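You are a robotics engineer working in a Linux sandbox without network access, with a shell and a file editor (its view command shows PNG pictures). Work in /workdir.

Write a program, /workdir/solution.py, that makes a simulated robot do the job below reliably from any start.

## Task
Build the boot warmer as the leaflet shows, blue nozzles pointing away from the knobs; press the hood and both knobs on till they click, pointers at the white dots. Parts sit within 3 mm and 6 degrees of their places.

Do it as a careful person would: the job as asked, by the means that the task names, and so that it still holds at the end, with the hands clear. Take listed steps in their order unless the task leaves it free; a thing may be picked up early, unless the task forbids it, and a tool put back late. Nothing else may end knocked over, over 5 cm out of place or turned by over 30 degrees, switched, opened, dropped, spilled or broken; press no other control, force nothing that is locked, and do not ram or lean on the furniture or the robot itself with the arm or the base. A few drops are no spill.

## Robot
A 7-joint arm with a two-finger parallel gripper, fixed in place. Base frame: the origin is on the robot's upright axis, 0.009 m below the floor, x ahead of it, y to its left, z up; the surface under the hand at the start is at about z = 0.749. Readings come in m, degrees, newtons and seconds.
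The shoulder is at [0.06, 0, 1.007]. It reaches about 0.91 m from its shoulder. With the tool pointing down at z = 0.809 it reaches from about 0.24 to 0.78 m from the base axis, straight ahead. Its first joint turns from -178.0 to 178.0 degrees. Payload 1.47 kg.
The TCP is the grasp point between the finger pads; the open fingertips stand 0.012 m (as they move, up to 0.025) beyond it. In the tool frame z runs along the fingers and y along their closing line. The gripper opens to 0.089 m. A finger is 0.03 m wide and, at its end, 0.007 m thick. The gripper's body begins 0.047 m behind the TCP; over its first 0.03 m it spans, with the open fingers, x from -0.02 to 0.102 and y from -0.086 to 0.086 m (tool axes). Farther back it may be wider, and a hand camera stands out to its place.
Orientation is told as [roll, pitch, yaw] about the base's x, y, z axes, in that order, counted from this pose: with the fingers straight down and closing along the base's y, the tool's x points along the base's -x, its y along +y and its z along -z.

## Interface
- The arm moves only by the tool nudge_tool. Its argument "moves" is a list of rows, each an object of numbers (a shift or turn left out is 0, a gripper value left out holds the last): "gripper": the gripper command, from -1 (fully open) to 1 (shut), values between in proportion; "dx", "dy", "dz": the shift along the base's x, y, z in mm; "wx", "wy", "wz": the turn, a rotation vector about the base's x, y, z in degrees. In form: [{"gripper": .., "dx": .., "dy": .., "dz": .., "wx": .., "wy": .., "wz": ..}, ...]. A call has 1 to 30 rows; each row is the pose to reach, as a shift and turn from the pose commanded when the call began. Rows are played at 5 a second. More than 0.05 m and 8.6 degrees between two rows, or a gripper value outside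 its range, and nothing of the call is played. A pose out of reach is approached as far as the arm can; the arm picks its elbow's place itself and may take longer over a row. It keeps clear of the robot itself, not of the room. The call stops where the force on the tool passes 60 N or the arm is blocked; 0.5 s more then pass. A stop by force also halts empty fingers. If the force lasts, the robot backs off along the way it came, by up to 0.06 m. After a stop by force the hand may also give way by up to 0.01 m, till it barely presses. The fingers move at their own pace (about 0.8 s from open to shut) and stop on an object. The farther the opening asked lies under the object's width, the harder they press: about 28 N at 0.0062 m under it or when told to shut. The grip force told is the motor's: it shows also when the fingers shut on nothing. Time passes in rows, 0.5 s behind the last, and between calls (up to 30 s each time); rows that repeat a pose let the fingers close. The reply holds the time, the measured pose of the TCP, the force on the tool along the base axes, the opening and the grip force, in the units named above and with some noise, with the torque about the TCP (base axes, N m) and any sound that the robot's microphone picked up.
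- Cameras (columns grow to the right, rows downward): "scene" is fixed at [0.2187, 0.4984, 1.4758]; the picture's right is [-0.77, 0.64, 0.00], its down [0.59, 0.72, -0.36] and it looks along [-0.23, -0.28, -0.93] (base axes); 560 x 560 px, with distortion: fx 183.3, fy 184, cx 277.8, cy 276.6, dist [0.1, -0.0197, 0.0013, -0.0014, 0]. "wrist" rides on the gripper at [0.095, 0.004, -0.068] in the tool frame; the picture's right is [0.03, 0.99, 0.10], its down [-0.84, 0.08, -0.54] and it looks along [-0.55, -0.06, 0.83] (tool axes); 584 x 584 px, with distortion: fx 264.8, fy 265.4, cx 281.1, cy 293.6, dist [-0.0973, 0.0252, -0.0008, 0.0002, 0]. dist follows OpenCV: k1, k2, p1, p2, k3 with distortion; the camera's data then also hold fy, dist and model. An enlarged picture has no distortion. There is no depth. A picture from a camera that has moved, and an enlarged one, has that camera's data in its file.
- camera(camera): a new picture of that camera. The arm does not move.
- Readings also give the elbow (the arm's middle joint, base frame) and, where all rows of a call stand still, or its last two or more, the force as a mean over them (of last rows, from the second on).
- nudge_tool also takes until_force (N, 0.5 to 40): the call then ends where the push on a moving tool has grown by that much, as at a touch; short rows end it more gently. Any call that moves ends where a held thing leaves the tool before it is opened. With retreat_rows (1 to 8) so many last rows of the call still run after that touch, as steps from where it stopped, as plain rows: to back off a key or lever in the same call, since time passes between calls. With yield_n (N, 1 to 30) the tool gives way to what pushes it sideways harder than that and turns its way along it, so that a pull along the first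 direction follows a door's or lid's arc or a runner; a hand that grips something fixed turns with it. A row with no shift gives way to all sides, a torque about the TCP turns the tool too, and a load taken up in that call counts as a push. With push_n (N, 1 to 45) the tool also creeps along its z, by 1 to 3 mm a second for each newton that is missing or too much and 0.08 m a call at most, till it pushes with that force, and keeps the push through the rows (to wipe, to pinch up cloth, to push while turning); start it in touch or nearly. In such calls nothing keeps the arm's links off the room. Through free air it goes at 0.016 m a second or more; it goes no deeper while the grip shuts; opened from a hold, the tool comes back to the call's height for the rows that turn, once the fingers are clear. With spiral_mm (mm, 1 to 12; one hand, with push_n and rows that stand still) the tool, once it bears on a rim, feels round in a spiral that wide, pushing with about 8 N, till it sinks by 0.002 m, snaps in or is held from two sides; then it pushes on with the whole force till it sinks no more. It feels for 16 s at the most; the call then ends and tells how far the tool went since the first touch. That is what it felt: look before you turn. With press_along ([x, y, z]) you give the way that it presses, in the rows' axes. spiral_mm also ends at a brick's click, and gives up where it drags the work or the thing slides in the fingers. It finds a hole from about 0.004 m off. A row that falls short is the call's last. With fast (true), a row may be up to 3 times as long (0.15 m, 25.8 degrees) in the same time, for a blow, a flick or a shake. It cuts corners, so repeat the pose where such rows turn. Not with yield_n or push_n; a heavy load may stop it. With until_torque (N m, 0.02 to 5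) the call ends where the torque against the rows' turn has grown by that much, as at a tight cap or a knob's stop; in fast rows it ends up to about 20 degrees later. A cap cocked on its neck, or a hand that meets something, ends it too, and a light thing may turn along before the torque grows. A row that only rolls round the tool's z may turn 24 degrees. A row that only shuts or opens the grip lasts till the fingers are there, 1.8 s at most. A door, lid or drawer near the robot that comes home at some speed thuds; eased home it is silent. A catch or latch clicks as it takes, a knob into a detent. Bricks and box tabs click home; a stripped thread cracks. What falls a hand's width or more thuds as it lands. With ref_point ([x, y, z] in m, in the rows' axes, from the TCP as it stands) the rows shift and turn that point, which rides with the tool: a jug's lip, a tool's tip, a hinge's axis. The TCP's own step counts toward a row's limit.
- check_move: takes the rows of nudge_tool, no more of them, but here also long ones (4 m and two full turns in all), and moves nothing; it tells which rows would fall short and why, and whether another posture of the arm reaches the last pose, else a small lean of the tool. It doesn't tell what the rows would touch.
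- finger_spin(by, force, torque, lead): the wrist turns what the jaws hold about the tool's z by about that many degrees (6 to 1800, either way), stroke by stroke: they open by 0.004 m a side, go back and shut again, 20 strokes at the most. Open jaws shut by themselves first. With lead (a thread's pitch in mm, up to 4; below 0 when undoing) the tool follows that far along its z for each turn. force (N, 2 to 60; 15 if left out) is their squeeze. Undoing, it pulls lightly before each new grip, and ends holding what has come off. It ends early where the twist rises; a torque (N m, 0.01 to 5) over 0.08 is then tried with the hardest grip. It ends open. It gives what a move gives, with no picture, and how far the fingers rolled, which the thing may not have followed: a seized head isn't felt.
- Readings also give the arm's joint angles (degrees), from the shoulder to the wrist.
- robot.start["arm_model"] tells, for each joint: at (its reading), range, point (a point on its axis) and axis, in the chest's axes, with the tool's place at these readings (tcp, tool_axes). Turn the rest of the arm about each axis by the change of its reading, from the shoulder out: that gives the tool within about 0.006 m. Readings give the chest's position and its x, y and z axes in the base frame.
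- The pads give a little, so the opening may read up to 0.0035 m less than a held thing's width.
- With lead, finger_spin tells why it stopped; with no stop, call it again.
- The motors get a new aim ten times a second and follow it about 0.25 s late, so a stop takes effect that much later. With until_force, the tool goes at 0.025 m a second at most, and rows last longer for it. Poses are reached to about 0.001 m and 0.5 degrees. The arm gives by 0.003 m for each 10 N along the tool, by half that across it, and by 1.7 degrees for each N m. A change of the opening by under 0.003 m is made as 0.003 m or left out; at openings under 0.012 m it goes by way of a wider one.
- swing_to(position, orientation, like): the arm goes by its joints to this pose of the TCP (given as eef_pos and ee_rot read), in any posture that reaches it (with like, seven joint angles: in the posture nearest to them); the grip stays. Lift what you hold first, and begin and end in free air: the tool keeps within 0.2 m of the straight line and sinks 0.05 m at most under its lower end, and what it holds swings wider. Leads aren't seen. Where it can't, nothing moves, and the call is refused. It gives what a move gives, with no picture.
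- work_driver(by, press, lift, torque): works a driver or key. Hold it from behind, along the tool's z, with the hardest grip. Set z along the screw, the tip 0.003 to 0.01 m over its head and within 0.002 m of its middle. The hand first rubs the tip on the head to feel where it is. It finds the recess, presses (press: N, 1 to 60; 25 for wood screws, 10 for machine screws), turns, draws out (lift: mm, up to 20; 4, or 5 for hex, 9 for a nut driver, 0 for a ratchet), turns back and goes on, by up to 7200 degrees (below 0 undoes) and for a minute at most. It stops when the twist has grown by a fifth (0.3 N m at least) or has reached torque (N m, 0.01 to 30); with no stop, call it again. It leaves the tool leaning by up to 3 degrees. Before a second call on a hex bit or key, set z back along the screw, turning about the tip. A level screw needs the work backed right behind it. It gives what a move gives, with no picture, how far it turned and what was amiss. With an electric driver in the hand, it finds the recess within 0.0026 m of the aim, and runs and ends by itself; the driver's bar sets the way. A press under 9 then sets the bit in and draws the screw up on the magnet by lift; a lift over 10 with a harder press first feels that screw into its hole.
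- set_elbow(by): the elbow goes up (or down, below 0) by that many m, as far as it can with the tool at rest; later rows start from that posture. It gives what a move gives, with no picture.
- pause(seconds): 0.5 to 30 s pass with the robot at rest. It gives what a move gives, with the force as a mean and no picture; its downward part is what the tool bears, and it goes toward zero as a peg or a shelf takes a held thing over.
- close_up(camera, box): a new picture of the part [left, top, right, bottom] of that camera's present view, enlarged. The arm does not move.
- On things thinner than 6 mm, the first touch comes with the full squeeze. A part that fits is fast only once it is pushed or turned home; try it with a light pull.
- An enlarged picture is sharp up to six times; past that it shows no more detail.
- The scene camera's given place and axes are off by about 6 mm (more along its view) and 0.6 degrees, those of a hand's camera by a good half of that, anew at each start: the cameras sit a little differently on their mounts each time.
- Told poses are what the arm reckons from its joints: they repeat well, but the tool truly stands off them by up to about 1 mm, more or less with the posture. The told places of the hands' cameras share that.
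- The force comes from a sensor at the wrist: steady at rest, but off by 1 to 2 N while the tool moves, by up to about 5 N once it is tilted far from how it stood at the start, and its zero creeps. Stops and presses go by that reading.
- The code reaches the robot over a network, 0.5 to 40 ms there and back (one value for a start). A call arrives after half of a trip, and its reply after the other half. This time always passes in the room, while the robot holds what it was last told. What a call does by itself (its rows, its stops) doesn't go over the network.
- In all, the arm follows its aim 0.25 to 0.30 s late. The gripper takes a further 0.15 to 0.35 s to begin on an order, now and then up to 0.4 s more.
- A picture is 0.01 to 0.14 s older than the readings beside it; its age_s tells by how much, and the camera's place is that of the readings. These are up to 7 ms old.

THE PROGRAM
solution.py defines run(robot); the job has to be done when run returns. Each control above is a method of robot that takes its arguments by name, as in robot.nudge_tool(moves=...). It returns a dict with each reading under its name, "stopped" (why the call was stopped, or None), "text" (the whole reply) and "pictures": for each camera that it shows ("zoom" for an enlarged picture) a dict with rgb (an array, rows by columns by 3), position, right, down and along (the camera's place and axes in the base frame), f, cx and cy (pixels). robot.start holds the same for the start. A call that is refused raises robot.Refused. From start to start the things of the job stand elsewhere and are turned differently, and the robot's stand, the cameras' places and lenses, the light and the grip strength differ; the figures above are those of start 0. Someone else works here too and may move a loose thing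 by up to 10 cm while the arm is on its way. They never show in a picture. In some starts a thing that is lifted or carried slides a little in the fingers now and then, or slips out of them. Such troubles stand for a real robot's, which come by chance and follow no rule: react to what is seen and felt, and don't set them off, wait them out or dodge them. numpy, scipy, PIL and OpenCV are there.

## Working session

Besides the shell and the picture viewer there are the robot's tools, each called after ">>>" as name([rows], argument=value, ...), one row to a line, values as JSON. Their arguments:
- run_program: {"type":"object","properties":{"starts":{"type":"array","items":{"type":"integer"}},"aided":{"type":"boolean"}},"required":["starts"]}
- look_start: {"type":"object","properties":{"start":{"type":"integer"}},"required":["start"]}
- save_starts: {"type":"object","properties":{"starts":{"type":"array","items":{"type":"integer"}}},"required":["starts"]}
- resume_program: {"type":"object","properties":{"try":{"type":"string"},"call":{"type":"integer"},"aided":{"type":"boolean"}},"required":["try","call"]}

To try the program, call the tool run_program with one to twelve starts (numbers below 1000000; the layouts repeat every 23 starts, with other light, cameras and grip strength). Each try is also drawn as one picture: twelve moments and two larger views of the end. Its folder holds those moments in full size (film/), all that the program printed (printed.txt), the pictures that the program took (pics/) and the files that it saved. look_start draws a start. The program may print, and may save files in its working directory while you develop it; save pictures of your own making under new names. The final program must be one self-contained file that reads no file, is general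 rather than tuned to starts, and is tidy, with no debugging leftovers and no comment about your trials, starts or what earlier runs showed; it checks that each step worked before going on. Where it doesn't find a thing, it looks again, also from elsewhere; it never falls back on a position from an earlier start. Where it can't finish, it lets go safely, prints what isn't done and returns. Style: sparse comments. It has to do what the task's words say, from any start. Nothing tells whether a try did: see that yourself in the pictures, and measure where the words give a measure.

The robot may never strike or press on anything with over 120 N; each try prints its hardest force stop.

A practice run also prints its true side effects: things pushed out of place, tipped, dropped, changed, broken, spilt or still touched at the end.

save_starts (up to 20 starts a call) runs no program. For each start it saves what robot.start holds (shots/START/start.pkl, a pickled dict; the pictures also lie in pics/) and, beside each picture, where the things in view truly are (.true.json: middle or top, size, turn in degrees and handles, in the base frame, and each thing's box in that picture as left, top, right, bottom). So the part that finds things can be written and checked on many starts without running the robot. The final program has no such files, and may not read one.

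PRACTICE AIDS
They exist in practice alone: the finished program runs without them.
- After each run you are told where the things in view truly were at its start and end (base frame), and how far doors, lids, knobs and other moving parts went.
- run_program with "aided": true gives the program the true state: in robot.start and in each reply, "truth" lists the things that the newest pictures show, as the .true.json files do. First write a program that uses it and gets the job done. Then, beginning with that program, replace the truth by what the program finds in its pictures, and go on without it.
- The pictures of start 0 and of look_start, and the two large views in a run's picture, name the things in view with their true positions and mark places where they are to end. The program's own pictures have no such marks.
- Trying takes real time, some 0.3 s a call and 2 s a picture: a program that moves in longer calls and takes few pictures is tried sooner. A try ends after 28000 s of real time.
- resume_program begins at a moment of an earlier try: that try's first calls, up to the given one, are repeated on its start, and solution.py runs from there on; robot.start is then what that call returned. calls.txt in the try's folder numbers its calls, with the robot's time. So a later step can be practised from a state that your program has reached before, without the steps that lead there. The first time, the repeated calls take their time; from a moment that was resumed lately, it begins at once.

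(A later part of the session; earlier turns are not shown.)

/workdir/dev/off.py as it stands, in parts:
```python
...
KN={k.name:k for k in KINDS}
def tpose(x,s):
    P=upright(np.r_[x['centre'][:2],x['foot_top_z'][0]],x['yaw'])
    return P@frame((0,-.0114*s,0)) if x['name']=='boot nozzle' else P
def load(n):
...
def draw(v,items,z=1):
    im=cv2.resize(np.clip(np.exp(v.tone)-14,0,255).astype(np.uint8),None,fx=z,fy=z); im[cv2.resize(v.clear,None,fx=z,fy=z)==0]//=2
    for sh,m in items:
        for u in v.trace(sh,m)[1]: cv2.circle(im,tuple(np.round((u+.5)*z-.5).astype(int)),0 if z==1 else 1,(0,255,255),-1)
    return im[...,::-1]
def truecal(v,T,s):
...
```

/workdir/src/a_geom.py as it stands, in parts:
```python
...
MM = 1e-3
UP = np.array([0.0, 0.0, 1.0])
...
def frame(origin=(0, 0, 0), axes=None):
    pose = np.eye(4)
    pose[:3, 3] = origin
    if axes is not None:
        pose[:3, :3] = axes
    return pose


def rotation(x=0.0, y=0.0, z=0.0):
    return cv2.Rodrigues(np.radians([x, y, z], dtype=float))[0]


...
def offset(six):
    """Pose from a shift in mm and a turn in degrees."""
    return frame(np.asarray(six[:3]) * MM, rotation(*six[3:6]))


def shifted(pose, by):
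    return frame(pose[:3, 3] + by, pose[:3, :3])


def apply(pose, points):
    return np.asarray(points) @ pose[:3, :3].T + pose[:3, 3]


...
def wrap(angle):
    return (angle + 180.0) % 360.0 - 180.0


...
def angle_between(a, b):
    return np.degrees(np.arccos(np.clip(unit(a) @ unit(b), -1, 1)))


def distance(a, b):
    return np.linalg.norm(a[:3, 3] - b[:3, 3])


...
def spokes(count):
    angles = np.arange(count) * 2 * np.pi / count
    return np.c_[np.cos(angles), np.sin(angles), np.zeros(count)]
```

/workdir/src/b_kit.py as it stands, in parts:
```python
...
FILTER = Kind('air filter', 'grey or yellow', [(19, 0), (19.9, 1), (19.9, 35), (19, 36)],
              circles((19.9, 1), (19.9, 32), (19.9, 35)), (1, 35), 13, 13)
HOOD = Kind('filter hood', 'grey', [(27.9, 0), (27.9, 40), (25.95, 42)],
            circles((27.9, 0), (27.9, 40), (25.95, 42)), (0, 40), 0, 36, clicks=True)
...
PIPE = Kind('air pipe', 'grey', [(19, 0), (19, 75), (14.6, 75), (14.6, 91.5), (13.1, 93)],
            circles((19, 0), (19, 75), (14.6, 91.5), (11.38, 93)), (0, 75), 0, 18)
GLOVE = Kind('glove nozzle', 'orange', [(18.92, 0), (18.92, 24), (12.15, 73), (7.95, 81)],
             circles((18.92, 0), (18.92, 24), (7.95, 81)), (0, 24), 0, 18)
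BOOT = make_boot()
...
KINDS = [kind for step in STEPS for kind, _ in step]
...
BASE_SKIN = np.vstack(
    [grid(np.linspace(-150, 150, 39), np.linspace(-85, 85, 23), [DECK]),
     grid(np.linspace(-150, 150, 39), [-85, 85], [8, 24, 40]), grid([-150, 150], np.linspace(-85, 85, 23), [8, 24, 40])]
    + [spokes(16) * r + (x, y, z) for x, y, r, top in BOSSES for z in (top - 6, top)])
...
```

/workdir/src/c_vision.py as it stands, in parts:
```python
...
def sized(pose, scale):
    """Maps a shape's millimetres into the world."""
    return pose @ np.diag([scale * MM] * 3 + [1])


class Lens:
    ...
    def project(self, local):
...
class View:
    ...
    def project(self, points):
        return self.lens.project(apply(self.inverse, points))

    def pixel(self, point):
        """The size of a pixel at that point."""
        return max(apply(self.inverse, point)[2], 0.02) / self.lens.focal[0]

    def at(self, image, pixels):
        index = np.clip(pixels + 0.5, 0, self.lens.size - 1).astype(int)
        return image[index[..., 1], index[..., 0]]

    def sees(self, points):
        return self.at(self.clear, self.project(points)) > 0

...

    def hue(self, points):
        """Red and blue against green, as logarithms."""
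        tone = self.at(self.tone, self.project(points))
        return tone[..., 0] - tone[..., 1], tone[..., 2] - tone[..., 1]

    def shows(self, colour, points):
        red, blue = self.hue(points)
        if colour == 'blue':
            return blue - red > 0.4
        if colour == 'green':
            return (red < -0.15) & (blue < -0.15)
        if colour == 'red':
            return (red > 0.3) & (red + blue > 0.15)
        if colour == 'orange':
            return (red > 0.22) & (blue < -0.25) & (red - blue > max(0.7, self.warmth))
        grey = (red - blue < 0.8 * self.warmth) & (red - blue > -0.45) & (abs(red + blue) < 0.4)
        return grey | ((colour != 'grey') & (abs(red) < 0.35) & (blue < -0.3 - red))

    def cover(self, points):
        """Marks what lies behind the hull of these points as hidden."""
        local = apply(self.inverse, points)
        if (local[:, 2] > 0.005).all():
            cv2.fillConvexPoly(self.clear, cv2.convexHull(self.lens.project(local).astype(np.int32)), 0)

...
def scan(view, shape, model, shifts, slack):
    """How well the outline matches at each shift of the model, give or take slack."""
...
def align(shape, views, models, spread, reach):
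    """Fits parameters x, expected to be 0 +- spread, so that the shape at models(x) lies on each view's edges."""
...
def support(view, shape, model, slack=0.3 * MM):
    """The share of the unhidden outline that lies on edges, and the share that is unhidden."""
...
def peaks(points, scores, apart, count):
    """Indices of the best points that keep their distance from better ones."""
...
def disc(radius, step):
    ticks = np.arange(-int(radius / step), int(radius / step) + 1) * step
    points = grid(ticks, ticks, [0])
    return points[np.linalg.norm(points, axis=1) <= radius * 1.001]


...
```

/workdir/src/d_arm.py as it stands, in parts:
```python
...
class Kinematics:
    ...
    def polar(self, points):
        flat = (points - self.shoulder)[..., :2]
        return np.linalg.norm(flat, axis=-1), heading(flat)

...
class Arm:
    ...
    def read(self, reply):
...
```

View /workdir/v/a.png

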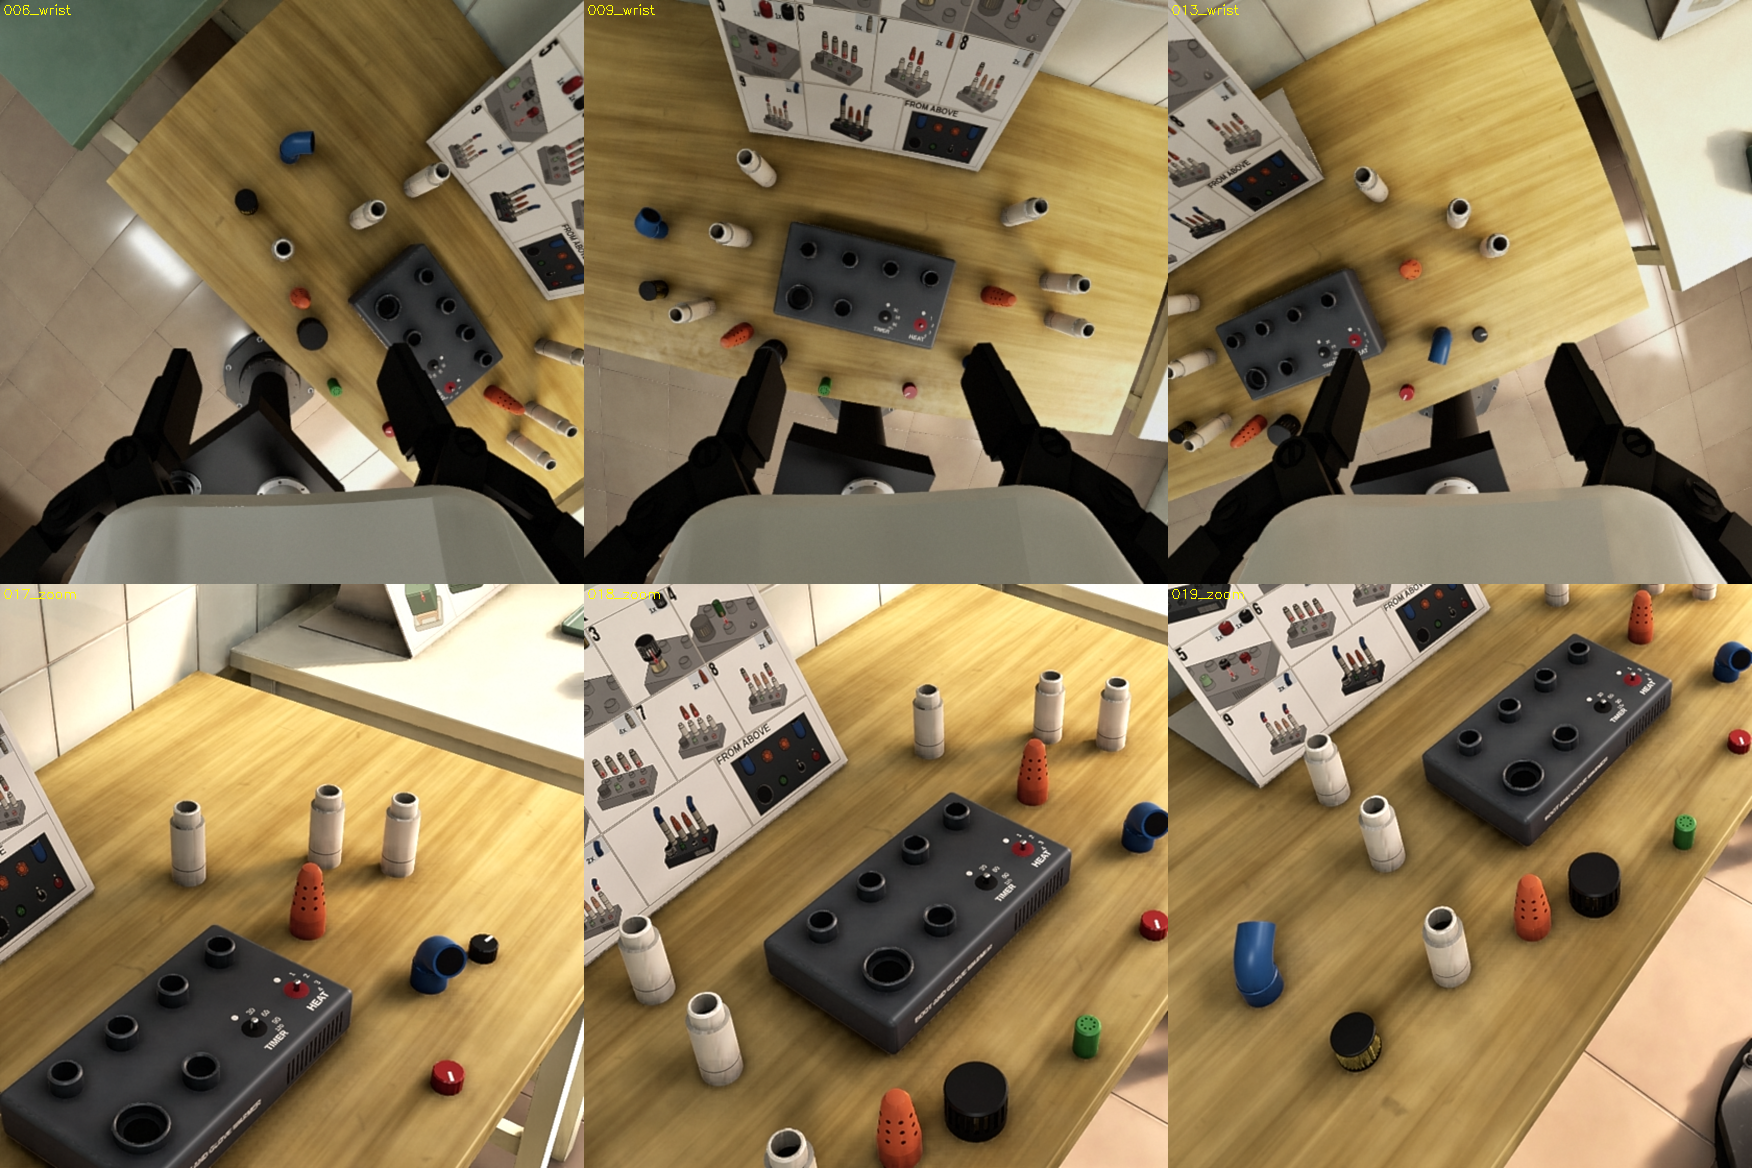

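```bash
cd /workdir && cat >> src/c_vision.py <<'EOF'

class Part:
    def __init__(self, kind, pose, scale):
        self.kind = kind
        self.pose = pose
        self.scale = scale

    def points(self, local):
        return apply(sized(self.pose, self.scale), local)

    @property
    def skin(self):
        return self.points(self.kind.skin)

    @property
    def middle(self):
        return self.points(self.kind.middle)

    @property
    def tilt(self):
        return angle_between(self.pose[:3, 2], UP)

    def overlaps(self, other):
        a, b = self.kind.shape, other.kind.shape
        gaps = np.linalg.norm(self.points(a.centres[3:-3, None]) - other.points(b.centres[3:-3]), axis=2)
        return (gaps < 0.7 * self.scale * MM * (a.radii[3:-3, None] + b.radii[3:-3])).any()

    def fit(self, views, spread, slack, axes=np.eye(3)):
        """Moves the part onto the pictures' edges; spread tells its freedom along and about these axes."""
        views = [view for view in views if view.sees(self.skin).mean() > 0.2]
        if views:
            pivot = frame(self.middle, axes)
            local = np.linalg.inv(pivot) @ self.pose
            reach = max(2.0, slack / np.mean([view.pixel(self.middle) for view in views]))
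            x = align(self.kind.shape, views, lambda x: [sized(pivot @ offset(x) @ local, self.scale)] * len(views), spread, reach)
            self.pose = pivot @ offset(x) @ local

    def match(self, views, slack):
        """How well the pictures bear this pose out, from 0 to 1."""
        fit, seen = np.transpose([support(view, self.kind.shape, sized(self.pose, self.scale), slack) for view in views])
        return fit @ seen / (seen.sum() + 0.1)


def resting(kind, axes, scale):
    """The pose of a part with these axes that lies on z = 0 with its middle over the origin."""
    return frame(-scale * MM * np.r_[(axes @ kind.middle)[:2], (kind.skin @ axes[2]).min()], axes)


def attitudes(kind, fallen):
    if not fallen:
        return [rotation(z=yaw) for yaw in range(0, 360, 15 if kind is BOOT else 360)]
    tips = {BOOT: (-92, 92), GLOVE: (96,)}.get(kind, (90,))
    lying = [rotation(z=yaw) @ rotation(y=tip) for tip in tips for yaw in range(0, 360, 10 if kind.height > 50 else 15)]
    return lying + ([] if kind in (BOOT, GLOVE) else [rotation(y=180)])


def sightings(views, kind, scale, places, fallen=False, count=4):
    """Likely poses of such a part resting on one of these places, each with its match."""
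    poses, scores = [], []
    reach = np.r_[[(0, 0, kind.radius if fallen else kind.height / 3)]] * scale * MM
    places = places[sum(view.shows(kind.colour, places + reach) for view in views) >= min(2, len(views) - 1 or 1)]
    for axes in attitudes(kind, fallen):
        pose = resting(kind, axes, scale)
        core = apply(sized(pose, scale), kind.core)
        hits = np.array([view.shows(kind.colour, places[:, None] + core).mean(1) for view in views])
        seen = np.array([view.sees(places + core[4]) for view in views])
        good = ((hits * seen).sum(0) > 0.6 * seen.sum(0)) & (hits.max(0) > 0.7)
        total = np.zeros(good.sum())
        for view, visible in zip(views, seen[:, good]):
            if visible.any():
                total[visible] += scan(view, kind.shape, sized(pose, scale), places[good][visible], 2.5 * MM)
        total /= seen[:, good].sum(0) + 0.5
        for i in peaks(places[good], total, 0.02, count):
            poses.append(shifted(pose, places[good][i]))
            scores.append(total[i])
    parts = [Part(kind, pose, scale) for pose in poses]
    marks = np.array([np.r_[part.points(kind.core[0]), part.points(kind.core[-1])] for part in parts])
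    parts = [parts[i] for i in peaks(marks, np.array(scores), 0.03, count)]
    for part in parts:
        part.fit(views, (4, 4, 0.3, 0.1, 0.1, 10), 3 * MM)
    return [(part.match(views, 1.2 * MM), part) for part in parts]
EOF
python3 - <<'EOF'
import re
p='/workdir/src/c_vision.py'; s=open(p).read()
old=s[s.index("    def hue(self, points):"):s.index("    def cover(self, points):")]
new='''    def shows(self, colour, points):
        if colour not in self.cache:
            red, blue = self.tone[..., 0] - self.tone[..., 1], self.tone[..., 2] - self.tone[..., 1]
            grey = (red - blue < 0.8 * self.warmth) & (red - blue > -0.45) & (abs(red + blue) < 0.4)
            self.cache.update({
                'blue': blue - red > 0.4,
                'green': (red < -0.15) & (blue < -0.15),
                'red': (red > 0.3) & (red + blue > 0.15),
                'orange': (red > 0.22) & (blue < -0.25) & (red - blue > max(0.7, self.warmth)),
                'grey': grey,
                'grey or yellow': grey | ((abs(red) < 0.35) & (blue < -0.3 - red))})
        pixels = self.project(points)
        return self.at(self.cache[colour], pixels) & (self.at(self.clear, pixels) > 0)

'''
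s=s.replace(old,new); open(p,'w').write(s)
EOF
cat > dev/t_det.py <<'EOF'
exec(open('/workdir/dev/off.py').read())
for n in map(int,sys.argv[1:]):
    T,s,V,st=load(n); W=[v for v in V if v.tag=='wide']; B=tpose(T[0],s); kin=Kinematics(st)
    for v in W: truecal(v,T,s)
    ring=apply(sized(B,s),np.r_[spokes(40)*(220,150,0),spokes(40)*(300,170,0)])
    t=np.vstack([v.at(v.tone,v.project(ring))[v.sees(ring)] for v in W]); w=np.median(t[:,0]-t[:,2])
    for v in W: v.warmth=w; v.cover(apply(sized(B,s),BASE_SKIN)); v.clear[485:]=0
    P=disc(.95,.004)+np.r_[kin.shoulder[:2],B[2,3]]; r,b=kin.polar(P); P=P[(r>.2)&(abs(wrap(b-kin.polar(B[:3,3])[1]))<70)]
    o=[]; t0=time.time()
    for k in dict.fromkeys(KINDS):
        t=time.time(); S=sightings(W,k,s,P,count=KINDS.count(k)+3); tr=[tpose(x,s) for x in T if x['name']==k.name]
        good=[max([m for m,p in S if distance(p.pose,q)<.004],default=0) for q in tr]; bad=[m for m,p in S if min(distance(p.pose,q) for q in tr)>=.004]
        o.append('%s %.2f/%.2f %.1fs'%(k.name.split()[k in (PIPE,FILTER,HOOD)][:4],min(good),max(bad,default=0),time.time()-t))
    print(n,'w%.2f'%w,' | '.join(o))
EOF
python3 dev/t_det.py $(seq 46 57)
```

```text
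46 w0.57 filt 0.00/0.64 0.4s | hood 0.78/0.34 0.4s | scen 0.61/0.00 0.0s | time 0.00/0.42 0.3s | heat 0.69/0.23 0.0s | pipe 0.53/0.27 0.5s | glov 0.65/0.23 0.1s | boot 0.66/0.37 0.5s
47 w0.33 filt 0.86/0.61 0.5s | hood 0.00/0.34 0.5s | scen 0.00/0.00 0.0s | time 0.73/0.37 0.4s | heat 0.72/0.00 0.0s | pipe 0.71/0.27 0.7s | glov 0.62/0.27 0.1s | boot 0.76/0.34 0.4s
48 w0.74 filt 0.77/0.62 1.1s | hood 0.87/0.29 0.5s | scen 0.59/0.00 0.0s | time 0.00/0.36 0.5s | heat 0.72/0.42 0.1s | pipe 0.63/0.30 0.8s | glov 0.57/0.30 0.2s | boot 0.00/0.30 0.2s
49 w0.32 filt 0.88/0.60 0.5s | hood 0.00/0.32 0.5s | scen 0.00/0.27 0.0s | time 0.71/0.30 0.4s | heat 0.71/0.00 0.0s | pipe 0.68/0.33 0.7s | glov 0.51/0.29 0.1s | boot 0.64/0.00 0.5s
50 w0.67 filt 0.86/0.63 0.9s | hood 0.83/0.35 0.4s | scen 0.68/0.00 0.0s | time 0.76/0.38 0.4s | heat 0.77/0.00 0.0s | pipe 0.71/0.32 0.6s | glov 0.70/0.00 0.1s | boot 0.69/0.26 0.4s
51 w0.39 filt 0.82/0.62 1.0s | hood 0.65/0.35 0.5s | scen 0.72/0.00 0.0s | time 0.67/0.36 0.4s | heat 0.00/0.00 0.0s | pipe 0.00/0.23 0.7s | glov 0.53/0.27 0.1s | boot 0.54/0.29 0.4s
52 w0.41 filt 0.85/0.62 0.6s | hood 0.79/0.31 0.6s | scen 0.62/0.00 0.0s | time 0.51/0.42 0.5s | heat 0.47/0.00 0.0s | pipe 0.41/0.28 0.9s | glov 0.67/0.39 0.1s | boot 0.57/0.33 0.5s
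53 w0.32 filt 0.72/0.54 0.4s | hood 0.75/0.31 0.4s | scen 0.53/0.00 0.0s | time 0.67/0.36 0.3s | heat 0.57/0.00 0.0s | pipe 0.00/0.36 0.6s | glov 0.00/0.30 0.1s | boot 0.58/0.26 0.4s
54 w0.33 filt 0.81/0.62 0.5s | hood 0.75/0.29 0.5s | scen 0.70/0.00 0.0s | time 0.68/0.32 0.4s | heat 0.00/0.21 0.1s | pipe 0.00/0.30 0.8s | glov 0.00/0.26 0.1s | boot 0.66/0.33 0.4s
55 w0.84 filt 0.00/0.62 0.8s | hood 0.74/0.33 0.4s | scen 0.62/0.00 0.0s | time 0.51/0.26 0.4s | heat 0.52/0.00 0.0s | pipe 0.55/0.32 0.6s | glov 0.55/0.25 0.2s | boot 0.49/0.00 0.4s
56 w0.73 filt 0.88/0.56 0.5s | hood 0.91/0.37 0.5s | scen 0.00/0.00 0.0s | time 0.75/0.46 0.4s | heat 0.80/0.00 0.0s | pipe 0.00/0.39 0.7s | glov 0.66/0.35 0.3s | boot 0.72/0.32 0.2s
57 w0.45 filt 0.78/0.66 0.5s | hood 0.87/0.35 0.5s | scen 0.78/0.00 0.0s | time 0.76/0.33 0.4s | heat 0.74/0.46 0.1s | pipe 0.63/0.43 0.7s | glov 0.75/0.15 0.1s | boot 0.70/0.37 0.4s
```

```bash
cd /workdir && sed -i 's/ >= min(2, len(views) - 1 or 1)\]/ > 0]/' src/c_vision.py && cat >> dev/t_det.py <<'EOF'
EOF
python3 - <<'EOF'
p='/workdir/dev/t_det.py'; s=open(p).read()
s=s.replace("    print(n,'w%.2f'","""        for g,q in zip(good,tr):
            if g==0:
                c=apply(sized(q,s),k.core); print('   miss',k.name,[(round(v.sees(c).mean(),1),round(v.shows(k.colour,c).mean(),1)) for v in W],[np.median(v.at(v.tone,v.project(c)),0) for v in W if v.sees(c).mean()>.5])
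    print(n,'w%.2f'""").replace("round(v.sees(c).mean(),1)","int(v.sees(c).sum())").replace("round(v.shows(k.colour,c).mean(),1)","int(v.shows(k.colour,c).sum())")
open(p,'w').write(s)
EOF
python3 dev/t_det.py $(seq 46 57)
```

```text
   miss air filter [(0, 0), (9, 9), (0, 0)] [array([4.07, 4.08, 4.08], dtype=float32)]
   miss timer knob [(0, 0), (6, 6), (9, 9)] [array([2.98, 2.98, 2.96], dtype=float32), array([4.25, 4.25, 4.26], dtype=float32)]
46 w0.57 filt 0.00/0.64 0.6s | hood 0.78/0.34 0.6s | scen 0.61/0.11 0.0s | time 0.00/0.57 0.5s | heat 0.69/0.25 0.1s | pipe 0.53/0.31 0.9s | glov 0.65/0.23 0.1s | boot 0.66/0.37 0.6s
47 w0.33 filt 0.86/0.61 0.8s | hood 0.76/0.34 0.8s | scen 0.69/0.00 0.0s | time 0.73/0.37 0.6s | heat 0.72/0.00 0.0s | pipe 0.71/0.35 1.1s | glov 0.62/0.27 0.1s | boot 0.76/0.34 0.5s
48 w0.74 filt 0.77/0.62 1.3s | hood 0.87/0.29 0.7s | scen 0.59/0.08 0.0s | time 0.67/0.36 0.6s | heat 0.72/0.42 0.1s | pipe 0.63/0.35 1.1s | glov 0.57/0.33 0.2s | boot 0.62/0.48 0.3s
49 w0.32 filt 0.88/0.60 0.8s | hood 0.86/0.30 0.7s | scen 0.65/0.00 0.0s | time 0.71/0.37 0.6s | heat 0.71/0.00 0.0s | pipe 0.68/0.39 1.0s | glov 0.51/0.29 0.1s | boot 0.64/0.29 0.5s
50 w0.67 filt 0.86/0.63 1.2s | hood 0.83/0.35 0.7s | scen 0.68/0.16 0.1s | time 0.76/0.38 0.6s | heat 0.77/0.00 0.0s | pipe 0.71/0.37 0.9s | glov 0.70/0.25 0.1s | boot 0.69/0.26 0.5s
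   miss heat knob [(9, 8), (0, 0), (0, 0)] [array([5.22, 4.69, 4.67], dtype=float32)]
51 w0.39 filt 0.82/0.62 1.3s | hood 0.65/0.35 0.8s | scen 0.72/0.00 0.0s | time 0.67/0.62 0.6s | heat 0.00/0.34 0.0s | pipe 0.56/0.28 1.1s | glov 0.53/0.27 0.1s | boot 0.54/0.29 0.5s
52 w0.41 filt 0.85/0.62 0.8s | hood 0.79/0.31 0.8s | scen 0.62/0.18 0.1s | time 0.51/0.42 0.7s | heat 0.47/0.00 0.0s | pipe 0.41/0.33 1.2s | glov 0.67/0.39 0.1s | boot 0.57/0.33 0.5s
   miss air pipe [(0, 0), (3, 3), (9, 6)] [array([4.89, 4.83, 4.71], dtype=float32)]
53 w0.32 filt 0.74/0.54 0.6s | hood 0.75/0.32 0.6s | scen 0.53/0.00 0.0s | time 0.67/0.36 0.5s | heat 0.57/0.00 0.0s | pipe 0.00/0.42 0.9s | glov 0.45/0.25 0.1s | boot 0.58/0.29 0.4s
54 w0.33 filt 0.81/0.62 0.8s | hood 0.75/0.31 0.7s | scen 0.70/0.00 0.0s | time 0.68/0.33 0.6s | heat 0.47/0.24 0.1s | pipe 0.40/0.31 1.0s | glov 0.61/0.00 0.1s | boot 0.66/0.33 0.5s
   miss air filter [(7, 7), (9, 9), (1, 1)] [array([4.07, 3.99, 3.87], dtype=float32), array([4.36, 4.33, 4.25], dtype=float32)]
55 w0.84 filt 0.00/0.62 1.2s | hood 0.74/0.33 0.7s | scen 0.62/0.11 0.1s | time 0.51/0.26 0.6s | heat 0.52/0.00 0.0s | pipe 0.55/0.34 0.9s | glov 0.55/0.26 0.3s | boot 0.49/0.00 0.5s
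56 w0.73 filt 0.88/0.56 0.7s | hood 0.91/0.37 0.7s | scen 0.62/0.00 0.0s | time 0.75/0.56 0.6s | heat 0.80/0.00 0.0s | pipe 0.61/0.39 1.0s | glov 0.66/0.35 0.4s | boot 0.75/0.32 0.3s
   miss air pipe [(6, 6), (9, 5), (6, 6)] [array([5.23, 5.13, 5.  ], dtype=float32), array([5.1 , 4.94, 4.78], dtype=float32), array([3.75, 3.63, 3.47], dtype=float32)]
57 w0.45 filt 0.78/0.66 0.8s | hood 0.87/0.37 0.7s | scen 0.78/0.00 0.0s | time 0.76/0.33 0.6s | heat 0.74/0.51 0.1s | pipe 0.00/0.43 1.0s | glov 0.75/0.15 0.1s | boot 0.70/0.36 0.5s
```

```bash
cd /workdir && cat > dev/t_show.py <<'EOF'
exec(open('/workdir/dev/off.py').read())
rows=[]
for n in map(int,sys.argv[1:]):
    T,s,V,st=load(n); W=[v for v in V if v.tag=='wide']
    for v in W: truecal(v,T,s)
    rows.append(np.hstack([draw(v,[(KN[x['name']].shape,sized(tpose(x,s),s)) for x in T[1:] if x['name'] in('air filter','timer knob','heat knob')]) for v in W]))
cv2.imwrite('/workdir/v/a.png',np.vstack(rows))
EOF
python3 dev/t_show.py 46 55
```

```text
(no output)
```

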